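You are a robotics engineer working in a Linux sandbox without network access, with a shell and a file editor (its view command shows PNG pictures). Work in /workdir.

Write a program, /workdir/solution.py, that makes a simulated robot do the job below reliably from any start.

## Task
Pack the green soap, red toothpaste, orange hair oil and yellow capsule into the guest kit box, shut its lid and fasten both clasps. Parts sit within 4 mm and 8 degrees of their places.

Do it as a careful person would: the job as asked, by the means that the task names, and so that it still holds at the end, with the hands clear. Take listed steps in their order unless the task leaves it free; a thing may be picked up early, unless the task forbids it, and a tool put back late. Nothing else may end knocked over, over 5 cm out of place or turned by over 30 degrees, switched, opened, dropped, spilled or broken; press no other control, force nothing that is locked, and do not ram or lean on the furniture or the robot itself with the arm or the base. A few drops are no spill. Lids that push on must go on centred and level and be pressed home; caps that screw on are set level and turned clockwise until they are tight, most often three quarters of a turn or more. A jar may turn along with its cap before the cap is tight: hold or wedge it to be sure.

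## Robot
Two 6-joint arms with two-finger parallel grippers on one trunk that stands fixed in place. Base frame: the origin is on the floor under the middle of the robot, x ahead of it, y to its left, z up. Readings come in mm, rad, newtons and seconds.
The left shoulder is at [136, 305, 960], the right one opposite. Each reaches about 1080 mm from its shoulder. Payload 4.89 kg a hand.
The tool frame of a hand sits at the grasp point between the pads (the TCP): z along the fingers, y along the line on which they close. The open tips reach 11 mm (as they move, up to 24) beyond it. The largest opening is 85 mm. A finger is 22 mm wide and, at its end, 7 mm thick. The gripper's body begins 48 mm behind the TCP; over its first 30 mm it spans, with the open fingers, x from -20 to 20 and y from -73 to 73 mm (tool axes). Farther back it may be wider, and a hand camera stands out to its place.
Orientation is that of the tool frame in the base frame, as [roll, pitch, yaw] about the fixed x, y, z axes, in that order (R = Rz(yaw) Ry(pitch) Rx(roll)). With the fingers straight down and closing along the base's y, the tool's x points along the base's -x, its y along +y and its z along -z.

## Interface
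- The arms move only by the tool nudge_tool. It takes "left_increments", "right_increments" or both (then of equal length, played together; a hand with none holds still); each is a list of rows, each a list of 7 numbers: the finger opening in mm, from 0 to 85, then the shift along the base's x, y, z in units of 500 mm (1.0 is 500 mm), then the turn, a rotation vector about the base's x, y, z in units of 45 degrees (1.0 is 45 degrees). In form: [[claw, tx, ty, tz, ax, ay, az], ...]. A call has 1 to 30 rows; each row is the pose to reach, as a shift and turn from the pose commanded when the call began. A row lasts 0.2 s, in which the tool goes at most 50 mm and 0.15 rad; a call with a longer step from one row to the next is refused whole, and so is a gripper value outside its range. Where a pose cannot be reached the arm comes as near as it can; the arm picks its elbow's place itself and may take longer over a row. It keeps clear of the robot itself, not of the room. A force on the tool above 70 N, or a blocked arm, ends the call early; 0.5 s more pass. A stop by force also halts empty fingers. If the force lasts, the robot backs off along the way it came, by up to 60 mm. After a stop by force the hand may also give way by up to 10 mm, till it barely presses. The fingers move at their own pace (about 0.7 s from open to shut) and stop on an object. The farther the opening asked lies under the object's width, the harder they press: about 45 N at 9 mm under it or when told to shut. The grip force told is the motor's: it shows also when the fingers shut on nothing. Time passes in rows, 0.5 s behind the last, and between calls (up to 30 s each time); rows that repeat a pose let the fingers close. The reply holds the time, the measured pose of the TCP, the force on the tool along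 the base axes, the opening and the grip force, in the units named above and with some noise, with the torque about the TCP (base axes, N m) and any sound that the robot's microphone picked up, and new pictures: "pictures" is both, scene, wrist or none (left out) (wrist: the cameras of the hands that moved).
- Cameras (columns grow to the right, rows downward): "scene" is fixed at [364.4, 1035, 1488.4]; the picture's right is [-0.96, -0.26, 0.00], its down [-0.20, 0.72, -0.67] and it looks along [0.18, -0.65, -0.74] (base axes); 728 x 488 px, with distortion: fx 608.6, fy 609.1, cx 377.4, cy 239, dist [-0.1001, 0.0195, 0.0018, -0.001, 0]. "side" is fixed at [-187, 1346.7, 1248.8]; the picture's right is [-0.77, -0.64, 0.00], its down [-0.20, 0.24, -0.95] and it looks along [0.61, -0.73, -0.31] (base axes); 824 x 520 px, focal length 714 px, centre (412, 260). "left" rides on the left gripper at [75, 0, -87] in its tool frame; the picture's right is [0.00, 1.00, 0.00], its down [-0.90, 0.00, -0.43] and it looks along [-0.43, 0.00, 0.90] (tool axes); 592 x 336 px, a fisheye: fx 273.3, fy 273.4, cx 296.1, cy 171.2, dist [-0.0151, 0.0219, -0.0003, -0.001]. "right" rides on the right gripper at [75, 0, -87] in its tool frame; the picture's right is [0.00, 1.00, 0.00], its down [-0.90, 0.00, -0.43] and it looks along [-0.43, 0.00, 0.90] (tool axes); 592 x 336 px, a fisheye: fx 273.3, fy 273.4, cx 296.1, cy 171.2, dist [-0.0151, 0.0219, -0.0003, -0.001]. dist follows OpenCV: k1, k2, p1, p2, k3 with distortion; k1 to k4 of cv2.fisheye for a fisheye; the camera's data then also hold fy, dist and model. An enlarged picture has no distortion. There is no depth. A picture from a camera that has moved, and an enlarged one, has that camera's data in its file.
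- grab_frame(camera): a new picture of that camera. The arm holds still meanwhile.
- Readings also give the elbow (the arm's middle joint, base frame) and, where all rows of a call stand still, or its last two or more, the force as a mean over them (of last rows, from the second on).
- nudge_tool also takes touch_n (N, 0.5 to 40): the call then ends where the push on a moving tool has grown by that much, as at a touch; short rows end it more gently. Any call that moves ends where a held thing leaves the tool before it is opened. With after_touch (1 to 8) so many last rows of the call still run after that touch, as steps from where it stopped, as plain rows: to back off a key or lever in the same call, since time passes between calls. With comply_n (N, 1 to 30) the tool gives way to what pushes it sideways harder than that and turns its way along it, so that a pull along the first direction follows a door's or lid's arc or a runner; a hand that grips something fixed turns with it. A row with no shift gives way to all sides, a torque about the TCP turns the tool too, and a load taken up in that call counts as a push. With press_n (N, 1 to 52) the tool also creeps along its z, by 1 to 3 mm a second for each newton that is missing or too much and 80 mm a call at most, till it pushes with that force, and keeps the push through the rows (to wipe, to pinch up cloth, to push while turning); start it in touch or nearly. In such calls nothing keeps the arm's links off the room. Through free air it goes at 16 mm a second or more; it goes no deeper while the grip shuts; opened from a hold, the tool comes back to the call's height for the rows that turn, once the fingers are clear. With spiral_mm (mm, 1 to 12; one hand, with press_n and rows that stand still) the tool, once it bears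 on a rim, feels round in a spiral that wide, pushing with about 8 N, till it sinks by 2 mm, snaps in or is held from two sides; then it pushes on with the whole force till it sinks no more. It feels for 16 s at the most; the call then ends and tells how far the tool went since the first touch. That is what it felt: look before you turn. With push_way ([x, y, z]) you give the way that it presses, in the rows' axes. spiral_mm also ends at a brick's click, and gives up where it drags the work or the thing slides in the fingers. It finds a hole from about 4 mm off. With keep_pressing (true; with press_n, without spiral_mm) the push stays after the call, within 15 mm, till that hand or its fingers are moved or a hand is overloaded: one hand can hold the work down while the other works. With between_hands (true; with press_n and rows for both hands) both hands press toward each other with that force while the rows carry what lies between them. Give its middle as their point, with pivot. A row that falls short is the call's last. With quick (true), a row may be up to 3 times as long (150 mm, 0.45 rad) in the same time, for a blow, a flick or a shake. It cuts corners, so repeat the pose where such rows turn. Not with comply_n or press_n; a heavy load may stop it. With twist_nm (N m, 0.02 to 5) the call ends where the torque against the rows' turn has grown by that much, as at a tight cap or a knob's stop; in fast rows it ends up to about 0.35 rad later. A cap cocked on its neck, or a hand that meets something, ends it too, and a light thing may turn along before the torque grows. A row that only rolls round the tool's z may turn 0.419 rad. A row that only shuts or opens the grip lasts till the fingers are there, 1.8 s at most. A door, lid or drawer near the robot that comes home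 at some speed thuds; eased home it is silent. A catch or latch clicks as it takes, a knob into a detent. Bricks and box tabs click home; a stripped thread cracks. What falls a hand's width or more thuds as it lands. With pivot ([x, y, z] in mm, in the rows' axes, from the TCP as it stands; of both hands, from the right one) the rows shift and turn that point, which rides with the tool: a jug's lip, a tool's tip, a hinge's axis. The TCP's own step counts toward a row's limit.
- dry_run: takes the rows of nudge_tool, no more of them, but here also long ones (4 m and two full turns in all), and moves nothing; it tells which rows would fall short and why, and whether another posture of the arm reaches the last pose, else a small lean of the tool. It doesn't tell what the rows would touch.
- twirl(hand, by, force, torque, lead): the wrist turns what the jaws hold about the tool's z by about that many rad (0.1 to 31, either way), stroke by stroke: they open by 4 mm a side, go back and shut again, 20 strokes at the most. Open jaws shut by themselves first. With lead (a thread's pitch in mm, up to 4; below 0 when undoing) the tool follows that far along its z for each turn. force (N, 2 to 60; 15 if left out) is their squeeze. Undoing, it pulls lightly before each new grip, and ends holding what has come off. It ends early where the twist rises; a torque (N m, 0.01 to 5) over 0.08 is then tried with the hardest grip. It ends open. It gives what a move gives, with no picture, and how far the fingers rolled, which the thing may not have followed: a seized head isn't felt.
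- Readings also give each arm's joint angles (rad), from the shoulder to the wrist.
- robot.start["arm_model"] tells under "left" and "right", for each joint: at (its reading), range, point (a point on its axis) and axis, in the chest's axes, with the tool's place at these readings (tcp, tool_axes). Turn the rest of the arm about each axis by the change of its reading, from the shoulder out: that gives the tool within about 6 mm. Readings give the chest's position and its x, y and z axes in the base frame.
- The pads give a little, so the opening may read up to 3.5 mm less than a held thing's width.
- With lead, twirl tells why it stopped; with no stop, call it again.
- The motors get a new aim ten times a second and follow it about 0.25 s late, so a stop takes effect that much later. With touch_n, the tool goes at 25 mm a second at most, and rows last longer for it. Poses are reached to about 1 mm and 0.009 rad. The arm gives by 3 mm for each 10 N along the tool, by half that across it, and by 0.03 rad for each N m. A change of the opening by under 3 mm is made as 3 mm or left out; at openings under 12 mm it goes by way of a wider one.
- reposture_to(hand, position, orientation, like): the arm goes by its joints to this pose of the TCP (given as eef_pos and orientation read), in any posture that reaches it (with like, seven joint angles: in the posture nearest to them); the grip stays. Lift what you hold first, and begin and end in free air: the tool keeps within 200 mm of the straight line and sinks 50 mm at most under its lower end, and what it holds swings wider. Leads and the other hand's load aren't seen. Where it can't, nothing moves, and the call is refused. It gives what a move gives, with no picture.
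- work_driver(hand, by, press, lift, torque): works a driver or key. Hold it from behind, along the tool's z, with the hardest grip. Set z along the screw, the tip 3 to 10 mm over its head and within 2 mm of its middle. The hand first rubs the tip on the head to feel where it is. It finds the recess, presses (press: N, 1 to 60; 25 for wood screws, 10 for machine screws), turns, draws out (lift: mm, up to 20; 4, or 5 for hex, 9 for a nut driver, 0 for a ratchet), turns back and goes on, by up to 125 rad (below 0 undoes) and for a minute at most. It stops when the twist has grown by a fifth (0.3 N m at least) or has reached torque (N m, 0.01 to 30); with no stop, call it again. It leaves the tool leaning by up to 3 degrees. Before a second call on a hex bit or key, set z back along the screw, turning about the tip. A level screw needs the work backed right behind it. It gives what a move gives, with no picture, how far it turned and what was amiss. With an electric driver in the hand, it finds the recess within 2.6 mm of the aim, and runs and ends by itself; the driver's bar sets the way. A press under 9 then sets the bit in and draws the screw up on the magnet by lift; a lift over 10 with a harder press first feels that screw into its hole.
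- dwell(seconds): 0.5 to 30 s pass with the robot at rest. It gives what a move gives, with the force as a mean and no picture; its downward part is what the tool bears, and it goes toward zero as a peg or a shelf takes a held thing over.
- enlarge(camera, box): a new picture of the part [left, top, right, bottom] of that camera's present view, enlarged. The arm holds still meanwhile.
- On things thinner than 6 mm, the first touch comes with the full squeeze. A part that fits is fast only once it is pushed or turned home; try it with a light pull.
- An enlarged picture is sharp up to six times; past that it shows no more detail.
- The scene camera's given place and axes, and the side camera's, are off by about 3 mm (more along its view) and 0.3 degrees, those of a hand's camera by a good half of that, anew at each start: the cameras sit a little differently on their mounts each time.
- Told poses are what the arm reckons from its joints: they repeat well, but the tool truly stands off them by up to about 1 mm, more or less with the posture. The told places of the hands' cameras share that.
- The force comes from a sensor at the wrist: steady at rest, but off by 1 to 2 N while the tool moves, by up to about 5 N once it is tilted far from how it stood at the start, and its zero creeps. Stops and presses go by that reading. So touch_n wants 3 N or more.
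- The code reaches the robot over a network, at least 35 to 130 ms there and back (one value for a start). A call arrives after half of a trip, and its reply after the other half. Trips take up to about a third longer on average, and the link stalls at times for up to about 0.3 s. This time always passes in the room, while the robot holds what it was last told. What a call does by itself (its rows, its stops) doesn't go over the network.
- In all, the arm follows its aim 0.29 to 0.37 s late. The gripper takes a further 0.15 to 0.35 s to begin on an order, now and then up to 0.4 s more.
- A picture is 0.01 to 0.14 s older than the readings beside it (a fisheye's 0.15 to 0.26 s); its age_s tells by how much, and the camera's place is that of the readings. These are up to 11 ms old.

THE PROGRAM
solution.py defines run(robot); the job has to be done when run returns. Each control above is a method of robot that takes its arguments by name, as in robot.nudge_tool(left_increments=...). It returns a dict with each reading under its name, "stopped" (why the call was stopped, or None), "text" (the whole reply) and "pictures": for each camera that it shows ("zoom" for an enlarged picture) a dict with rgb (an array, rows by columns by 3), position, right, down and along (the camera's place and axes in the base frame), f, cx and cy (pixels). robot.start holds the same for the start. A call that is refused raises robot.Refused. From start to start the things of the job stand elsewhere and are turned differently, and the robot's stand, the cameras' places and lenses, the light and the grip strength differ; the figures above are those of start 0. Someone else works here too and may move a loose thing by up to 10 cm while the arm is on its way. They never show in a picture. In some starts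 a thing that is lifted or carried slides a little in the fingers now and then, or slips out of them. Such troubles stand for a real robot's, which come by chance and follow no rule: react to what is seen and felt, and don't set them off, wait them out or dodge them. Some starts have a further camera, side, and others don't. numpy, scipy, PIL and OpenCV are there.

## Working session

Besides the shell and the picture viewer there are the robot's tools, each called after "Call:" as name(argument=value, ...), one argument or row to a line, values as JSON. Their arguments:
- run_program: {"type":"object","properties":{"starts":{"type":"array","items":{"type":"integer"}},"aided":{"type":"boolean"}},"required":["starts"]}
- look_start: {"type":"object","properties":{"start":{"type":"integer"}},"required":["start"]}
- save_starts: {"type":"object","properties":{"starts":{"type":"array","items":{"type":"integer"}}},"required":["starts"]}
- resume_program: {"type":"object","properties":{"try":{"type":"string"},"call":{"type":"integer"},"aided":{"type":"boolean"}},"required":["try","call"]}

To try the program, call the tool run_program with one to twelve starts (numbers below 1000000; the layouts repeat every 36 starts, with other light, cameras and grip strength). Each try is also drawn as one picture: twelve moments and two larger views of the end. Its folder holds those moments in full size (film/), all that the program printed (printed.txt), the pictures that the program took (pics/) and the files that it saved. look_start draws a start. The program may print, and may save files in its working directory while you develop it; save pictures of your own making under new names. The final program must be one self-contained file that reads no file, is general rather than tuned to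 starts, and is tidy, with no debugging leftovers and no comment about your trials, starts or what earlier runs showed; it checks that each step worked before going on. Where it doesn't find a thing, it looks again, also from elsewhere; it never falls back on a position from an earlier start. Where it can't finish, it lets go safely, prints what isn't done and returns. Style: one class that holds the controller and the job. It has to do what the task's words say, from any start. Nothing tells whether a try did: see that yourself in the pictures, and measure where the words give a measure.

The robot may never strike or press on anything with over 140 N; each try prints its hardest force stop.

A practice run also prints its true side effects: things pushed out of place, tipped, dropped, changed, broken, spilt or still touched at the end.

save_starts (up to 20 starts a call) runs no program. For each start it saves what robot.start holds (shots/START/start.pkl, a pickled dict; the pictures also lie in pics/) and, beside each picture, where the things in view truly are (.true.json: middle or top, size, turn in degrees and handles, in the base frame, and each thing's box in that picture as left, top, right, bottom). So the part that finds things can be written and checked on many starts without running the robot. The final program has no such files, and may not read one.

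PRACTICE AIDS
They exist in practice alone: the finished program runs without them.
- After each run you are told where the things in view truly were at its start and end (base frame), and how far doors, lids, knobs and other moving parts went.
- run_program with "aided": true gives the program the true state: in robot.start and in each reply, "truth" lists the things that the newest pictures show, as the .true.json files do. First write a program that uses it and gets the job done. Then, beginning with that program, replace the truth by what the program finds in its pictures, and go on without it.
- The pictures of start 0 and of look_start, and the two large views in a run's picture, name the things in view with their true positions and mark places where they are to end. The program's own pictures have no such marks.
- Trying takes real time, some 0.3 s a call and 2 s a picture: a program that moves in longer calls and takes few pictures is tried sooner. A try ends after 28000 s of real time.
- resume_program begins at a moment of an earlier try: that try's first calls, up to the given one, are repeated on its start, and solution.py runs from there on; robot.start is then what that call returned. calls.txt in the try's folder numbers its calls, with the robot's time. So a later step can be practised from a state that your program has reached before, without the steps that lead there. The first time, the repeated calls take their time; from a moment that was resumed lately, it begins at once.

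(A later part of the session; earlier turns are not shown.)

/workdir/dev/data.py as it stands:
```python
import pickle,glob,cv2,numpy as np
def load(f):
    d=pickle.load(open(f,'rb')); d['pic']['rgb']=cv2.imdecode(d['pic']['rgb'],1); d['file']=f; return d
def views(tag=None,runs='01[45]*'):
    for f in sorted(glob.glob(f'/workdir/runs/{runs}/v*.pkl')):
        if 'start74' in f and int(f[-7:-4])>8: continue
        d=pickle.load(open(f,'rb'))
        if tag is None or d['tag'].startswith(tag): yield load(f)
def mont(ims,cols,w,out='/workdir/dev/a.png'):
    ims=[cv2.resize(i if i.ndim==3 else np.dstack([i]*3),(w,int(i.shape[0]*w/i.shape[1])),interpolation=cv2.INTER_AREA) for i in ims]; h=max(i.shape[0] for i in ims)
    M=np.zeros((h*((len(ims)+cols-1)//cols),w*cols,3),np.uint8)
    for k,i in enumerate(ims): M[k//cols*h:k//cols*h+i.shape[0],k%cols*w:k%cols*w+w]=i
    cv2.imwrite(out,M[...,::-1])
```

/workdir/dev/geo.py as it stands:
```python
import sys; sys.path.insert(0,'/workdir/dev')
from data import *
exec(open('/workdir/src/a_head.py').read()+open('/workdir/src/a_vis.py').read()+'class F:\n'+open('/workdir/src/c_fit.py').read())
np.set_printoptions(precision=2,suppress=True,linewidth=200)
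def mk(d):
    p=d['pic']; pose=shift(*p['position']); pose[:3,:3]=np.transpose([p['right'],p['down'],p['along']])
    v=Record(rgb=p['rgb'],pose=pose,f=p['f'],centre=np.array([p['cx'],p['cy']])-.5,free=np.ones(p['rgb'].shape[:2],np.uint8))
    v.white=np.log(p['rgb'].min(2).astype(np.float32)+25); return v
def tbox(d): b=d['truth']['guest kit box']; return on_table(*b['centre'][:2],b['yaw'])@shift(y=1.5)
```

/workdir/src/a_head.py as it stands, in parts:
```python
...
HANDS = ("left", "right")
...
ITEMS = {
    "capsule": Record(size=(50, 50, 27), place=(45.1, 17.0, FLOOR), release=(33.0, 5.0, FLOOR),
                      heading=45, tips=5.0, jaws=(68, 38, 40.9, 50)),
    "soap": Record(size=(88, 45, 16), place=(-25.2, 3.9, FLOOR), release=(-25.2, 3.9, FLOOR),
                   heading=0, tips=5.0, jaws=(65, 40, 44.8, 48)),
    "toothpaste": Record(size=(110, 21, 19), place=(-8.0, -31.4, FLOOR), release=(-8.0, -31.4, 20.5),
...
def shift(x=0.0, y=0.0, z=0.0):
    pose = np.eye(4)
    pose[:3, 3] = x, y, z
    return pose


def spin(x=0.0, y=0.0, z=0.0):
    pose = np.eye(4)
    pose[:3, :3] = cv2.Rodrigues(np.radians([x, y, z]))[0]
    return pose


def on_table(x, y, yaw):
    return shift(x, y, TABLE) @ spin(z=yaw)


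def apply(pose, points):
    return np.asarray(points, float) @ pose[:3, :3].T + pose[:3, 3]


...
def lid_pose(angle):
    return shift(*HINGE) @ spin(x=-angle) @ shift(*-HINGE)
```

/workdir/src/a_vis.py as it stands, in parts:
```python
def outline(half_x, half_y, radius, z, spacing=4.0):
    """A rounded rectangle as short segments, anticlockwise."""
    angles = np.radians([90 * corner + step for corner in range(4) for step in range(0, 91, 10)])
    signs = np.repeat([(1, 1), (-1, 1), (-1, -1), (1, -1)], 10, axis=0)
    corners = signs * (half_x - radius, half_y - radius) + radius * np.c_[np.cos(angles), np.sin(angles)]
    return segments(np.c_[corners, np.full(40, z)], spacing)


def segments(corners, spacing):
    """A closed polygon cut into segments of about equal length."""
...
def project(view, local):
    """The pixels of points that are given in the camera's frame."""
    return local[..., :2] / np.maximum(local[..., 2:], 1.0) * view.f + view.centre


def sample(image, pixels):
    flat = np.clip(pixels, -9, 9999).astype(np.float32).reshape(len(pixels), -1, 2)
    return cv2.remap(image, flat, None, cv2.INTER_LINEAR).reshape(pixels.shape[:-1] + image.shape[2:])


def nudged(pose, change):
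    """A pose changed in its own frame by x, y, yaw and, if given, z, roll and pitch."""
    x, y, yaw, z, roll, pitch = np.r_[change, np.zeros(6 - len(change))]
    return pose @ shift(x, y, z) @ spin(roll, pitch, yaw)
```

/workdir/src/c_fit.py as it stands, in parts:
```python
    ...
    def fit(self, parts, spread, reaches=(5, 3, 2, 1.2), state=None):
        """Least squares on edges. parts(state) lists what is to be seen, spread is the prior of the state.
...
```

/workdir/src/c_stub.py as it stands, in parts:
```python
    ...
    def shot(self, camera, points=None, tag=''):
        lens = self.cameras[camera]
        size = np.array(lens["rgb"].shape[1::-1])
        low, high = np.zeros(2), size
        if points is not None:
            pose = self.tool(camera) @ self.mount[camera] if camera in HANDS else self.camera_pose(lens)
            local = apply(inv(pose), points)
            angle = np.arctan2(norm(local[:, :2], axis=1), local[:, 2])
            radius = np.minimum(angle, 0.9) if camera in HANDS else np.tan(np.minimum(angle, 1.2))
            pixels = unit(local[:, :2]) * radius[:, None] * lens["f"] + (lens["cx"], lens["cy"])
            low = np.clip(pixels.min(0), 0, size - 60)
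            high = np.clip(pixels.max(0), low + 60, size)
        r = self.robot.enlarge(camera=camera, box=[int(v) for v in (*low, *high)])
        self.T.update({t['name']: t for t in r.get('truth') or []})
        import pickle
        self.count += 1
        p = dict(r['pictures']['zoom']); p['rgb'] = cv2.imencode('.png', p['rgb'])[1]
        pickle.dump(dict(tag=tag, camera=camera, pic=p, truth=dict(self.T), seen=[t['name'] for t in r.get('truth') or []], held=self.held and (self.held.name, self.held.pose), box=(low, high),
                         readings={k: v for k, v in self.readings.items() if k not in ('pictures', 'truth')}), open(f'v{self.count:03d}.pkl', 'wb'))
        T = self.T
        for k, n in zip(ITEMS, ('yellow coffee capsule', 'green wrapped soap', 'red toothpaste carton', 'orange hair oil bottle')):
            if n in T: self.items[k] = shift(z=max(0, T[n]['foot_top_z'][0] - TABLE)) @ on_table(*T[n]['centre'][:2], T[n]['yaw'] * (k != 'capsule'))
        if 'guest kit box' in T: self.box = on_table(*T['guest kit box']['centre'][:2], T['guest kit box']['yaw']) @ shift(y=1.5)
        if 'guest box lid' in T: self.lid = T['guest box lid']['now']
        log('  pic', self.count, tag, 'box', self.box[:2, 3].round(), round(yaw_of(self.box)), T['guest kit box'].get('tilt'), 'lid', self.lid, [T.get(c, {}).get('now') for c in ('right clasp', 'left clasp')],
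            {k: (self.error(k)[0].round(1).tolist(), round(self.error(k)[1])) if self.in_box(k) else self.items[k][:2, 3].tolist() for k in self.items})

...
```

View /workdir/dev/a.png

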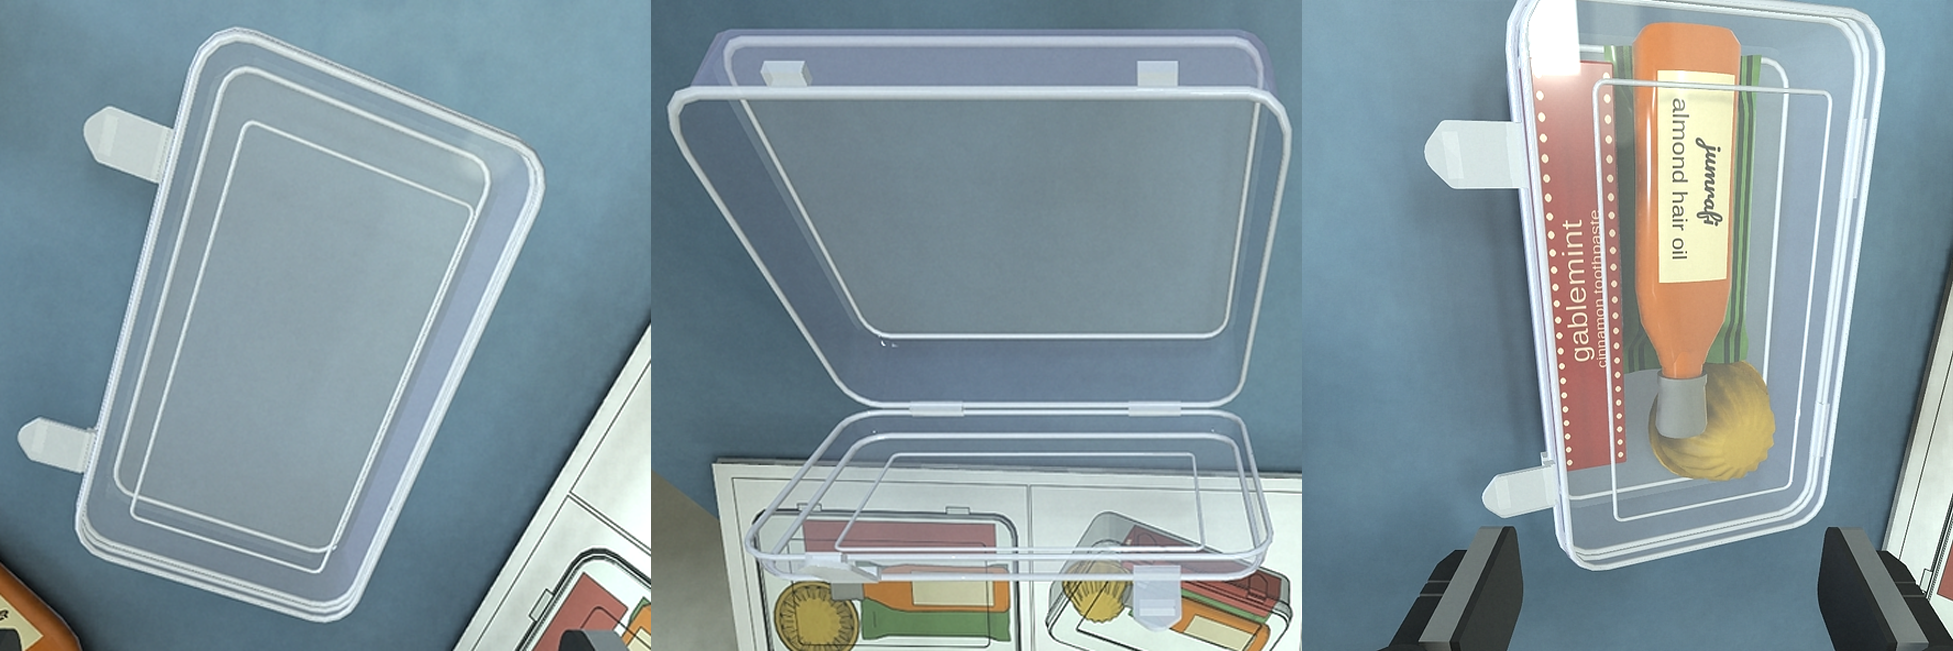

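```bash
cd /workdir/dev && cat > g1.py <<'E'
from geo import *
G0=np.array([(67,39,8,1.5),(73,45,11,30.5),(75,47,13,32.5),(72.5,44.5,11,40.5),(57,31,3,41.4)])
def runfit(run):
    V=[d for d in views(runs=run) if d['tag'] in('calib','inspect','box') and not d['held']]
    first=[i for i,d in enumerate(V) if d['truth']['guest box lid']['now']>100][0]
    V=V[:3]+V[first-2:first+4]+[d for d in V if d['tag']=='inspect' and d['truth']['guest box lid']['now']>100][-2:]
    vs=[mk(d) for d in V]
    def geo(s): g=G0.copy(); g[:,[0,1,3]]+=s[6:21].reshape(5,3); return g
    def parts(s):
        P=[]
        for i,(d,v) in enumerate(zip(V,vs)):
            a=d['truth']['guest box lid']['now']; B=inv(v.pose)@tbox(d)
            for k in (range(5) if a>30 else (0,4)):
                def pose(s,i=i,k=k,B=B,L=lid_pose(a)):
                    g=geo(s)[k]
                    M=shift(0,s[21]*(k>1),g[3]-G0[k,3])@np.diag([g[0]/G0[k,0],g[1]/G0[k,1],1,1])
                    return nudged(np.eye(4),s[:6])@nudged(B,s[22+3*max(0,i-2):25+3*max(0,i-2)])@(L if k>1 else np.eye(4))@M
                P.append(Record(view=v,image=v.white,ridge=True,segments=outline(*G0[k]),pose=pose))
        return P
    r=F().fit(parts,[6,6,.6,6,.6,.6]+[2]*16+[.8]*(3*len(V)-6),(6,4,3,2,1.2))
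    print(run,round(r.share,2),'cam',r.state[:6],'dy',r.state[21].round(2)); return geo(r.state),r,parts,V
A=[]
for run in ('015_start56','015_start49','014_start47','015_start53','014_start37'):
    g,r,parts,V=runfit(run); A.append(g)
print(np.mean(A,0)); print(np.std(A,0).max(0))
ims={}
for p in parts(r.state):
    im=ims.setdefault(id(p.view),cv2.resize(p.view.rgb,None,fx=2,fy=2,interpolation=cv2.INTER_CUBIC))
    for q in project(p.view,apply(p.pose(r.state),p.segments[:,0])): cv2.circle(im,tuple(np.round(q*2+.5).astype(int)),1,(255,0,0),-1)
I=list(ims.values()); mont([I[1][200:900,250:950],I[4][200:900,250:950]],2,700)
E
python3 g1.py
```

```text
015_start56 0.69 cam [ 0.94 -0.09  0.25  3.07 -0.08  0.09] dy 0.63
015_start49 0.68 cam [-0.64 -1.8   0.3  -1.17  0.16 -0.13] dy 0.32
014_start47 0.69 cam [ 1.    0.31  0.46 -1.69 -0.07 -0.19] dy 0.14
015_start53 0.73 cam [ 0.27 -1.41 -0.04 -1.75 -0.21  0.26] dy 0.52
014_start37 0.8 cam [ 0.35  0.65  0.1  -1.66  0.06 -0.03] dy 0.26
[[69.72 41.58  8.    1.  ]
 [74.21 46.06 11.   30.28]
 [75.3  46.48 13.   33.81]
 [73.23 44.97 11.   40.43]
 [56.71 30.6   3.   40.96]]
[0.67 0.78 0.   3.18]
```

View /workdir/dev/a.png

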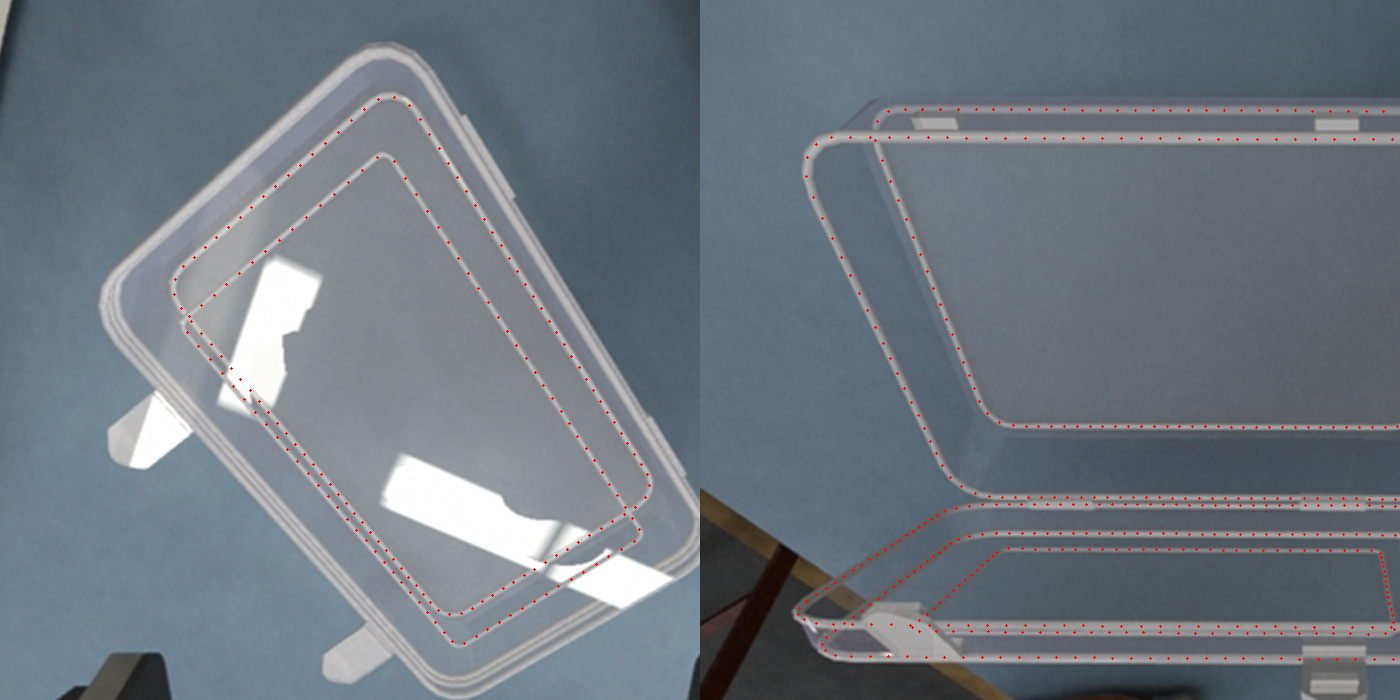

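```bash
cd /workdir/dev && sed -i 's/^G0=.*/G0=np.array([(69.7,41.6,7.5,1),(74.2,46.1,11,30.3),(75,46.8,12,32.5),(73,45,10.5,40.4),(56.7,30.6,3,41)])/; s/(6,4,3,2,1.2)/(4,3,2,1.2,1.2)/; s/^for run in (/for run in ("014_start48","015_start51","014_start42",/' g1.py && sed -i 's/^print(np.mean.*/A=np.array(A); A[:,:,3]-=A[:,1:2,3]-A[:,1,3].mean(); print(np.median(A,0)); print(np.std(A,0))/' g1.py && python3 g1.py
```

```text
014_start48 0.71 cam [-0.99 -0.35 -0.14  2.25  0.01  0.19] dy 0.13
015_start51 0.75 cam [-1.51 -2.13  0.12 -2.25 -0.04 -0.  ] dy 0.37
014_start42 0.74 cam [-0.26 -0.66  0.02  0.04  0.01 -0.18] dy 0.47
015_start56 0.69 cam [ 0.96 -0.18  0.25  3.19 -0.1   0.08] dy 0.6
015_start49 0.67 cam [-0.79 -1.96  0.32 -1.05  0.13 -0.11] dy 0.29
014_start47 0.68 cam [ 0.98  0.2   0.46 -1.67 -0.09 -0.19] dy 0.14
015_start53 0.73 cam [ 0.19 -1.42 -0.03 -1.74 -0.21  0.28] dy 0.49
014_start37 0.81 cam [ 0.3   0.57  0.09 -1.51  0.05 -0.02] dy 0.21
[[69.67 41.56  7.5   0.99]
 [74.16 46.05 11.   30.41]
 [74.88 46.87 12.   32.41]
 [73.18 45.   10.5  40.53]
 [56.73 30.6   3.   41.04]]
[[0.12 0.09 0.   0.2 ]
 [0.18 0.13 0.   0.  ]
 [0.84 0.22 0.   0.29]
 [0.17 0.09 0.   0.29]
 [0.11 0.07 0.   0.31]]
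```

```bash
cd /workdir/dev; cat > g2.py <<'E'
from geo import *
N=dict(zip(ITEMS,('yellow coffee capsule','green wrapped soap','red toothpaste carton','orange hair oil bottle')))
H=np.zeros((2,4,200,560))
for d in views():
    if d['tag'] in('park',): continue
    v=mk(d); hsv=cv2.cvtColor(cv2.GaussianBlur(v.rgb.astype(np.float32)/255,(0,0),.7),cv2.COLOR_RGB2HSV); w=int(d['camera'] in HANDS)
    for i,(k,n) in enumerate(N.items()):
        if n not in d['seen']: continue
        t=d['truth'][n]; T=shift(z=t['foot_top_z'][0]-740)@on_table(*t['centre'][:2],t['yaw'])
        if d['truth']['guest box lid']['now']<100 and t['foot_top_z'][0]>742: continue
        l,b,h=ITEMS[k].size; c=np.array(list(product((-l*.4,l*.3),(-b*.35,b*.35),(h*.4,h*.8))))
        m=np.zeros(hsv.shape[:2],np.uint8); cv2.fillConvexPoly(m,cv2.convexHull(project(v,apply(inv(v.pose)@T,c)).astype(np.int32)),1)
        p=hsv[(m>0)&(hsv[...,2]>.12)]
        if len(p)>20: np.add.at(H[w,i],(np.clip(199-p[:,1]*199,0,199).astype(int),np.clip(((p[:,0]+30)%360)*3.5,0,559).astype(int)),1/len(p))
ims=[]
for w in (0,1):
    im=sum(np.clip(np.log1p(cv2.GaussianBlur(H[w,i],(0,0),1)/H[w,i].sum()*3e4)/4,0,1)[...,None]*np.array(c) for i,c in enumerate([(200,200,0),(0,255,0),(255,0,0),(0,80,255)])).clip(0,255).astype(np.uint8)
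    for h in range(-20,130,10): cv2.line(im,(int((h+30)*3.5),0),(int((h+30)*3.5),200),(70,70,70)); cv2.putText(im,str(h),(int((h+30)*3.5)-8,196),0,.35,(255,255,255))
    for s in range(1,5): cv2.line(im,(0,s*40),(560,s*40),(70,70,70))
    ims.append(im)
mont(ims,2,800)
E
python3 g2.py
```

```text
(no output)
```

View /workdir/dev/a.png

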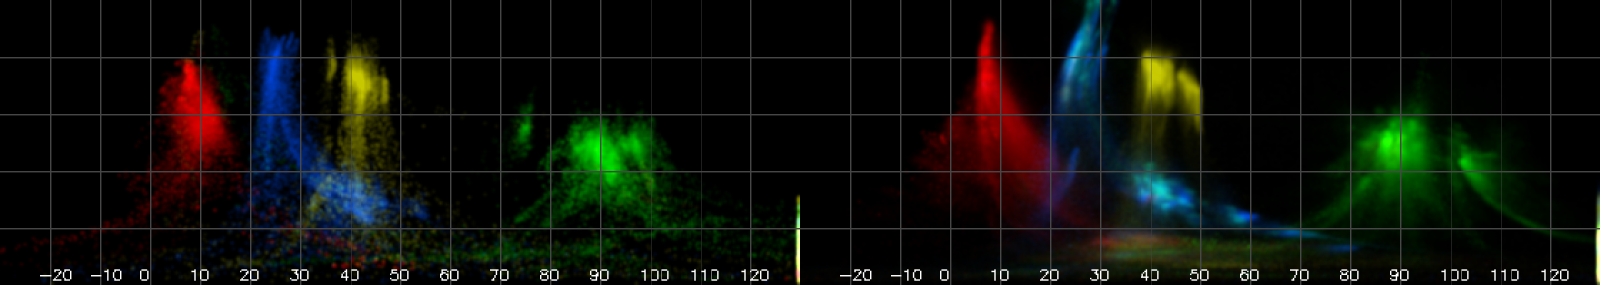

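```bash
cd /workdir/dev && cat > g3.py <<'E'
from geo import *
acc=[]
for d in views():
    if d['tag'] not in('scene','side') or 'leaflet' not in d['seen']: continue
    v=mk(d); t=d['truth']['leaflet']; L=on_table(*t['centre'][:2],t['yaw'])@shift(y=-96.5)@spin(x=60)
    a,b=np.meshgrid(np.arange(-240,240,.5),np.arange(330,-30,-.5)); acc.append(sample(v.rgb,project(v,apply(inv(v.pose)@L,np.stack([a,b,0*a+1],-1)))))
im=np.median(acc,0).astype(np.uint8).copy()
for a in range(-200,201,50):
    for b in range(0,301,50): cv2.drawMarker(im,((a+240)*2,(330-b)*2),(0,0,255),0,8)
ims=[]
for d in views('item',runs='014_start42'):
    k=d['tag'][5:]
    if len(ims)==3: break
    v=mk(d); n=[n for n in d['truth'] if k in n][0]; t=d['truth'][n]; T=on_table(*t['centre'][:2],t['yaw'])
    a,b=np.meshgrid(np.arange(-60,60,.25),np.arange(30,-30,-.25)); o=sample(v.rgb,project(v,apply(nudged(np.eye(4),[-.26,-.66,.02,.04,.01,-.18])@inv(v.pose)@T,np.stack([a,b,0*a+(8.2 if k!='capsule' else 1)],-1)))).copy()
    for a in range(-50,51,10):
        for b in range(-20,21,10): cv2.circle(o,((a+60)*4,(30-b)*4),1,(255,255,255),-1)
    ims.append(o)
cv2.imwrite('a.png',np.hstack([im,np.vstack(ims)])[...,::-1])
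E
python3 g3.py
```

```text
(no output)
```

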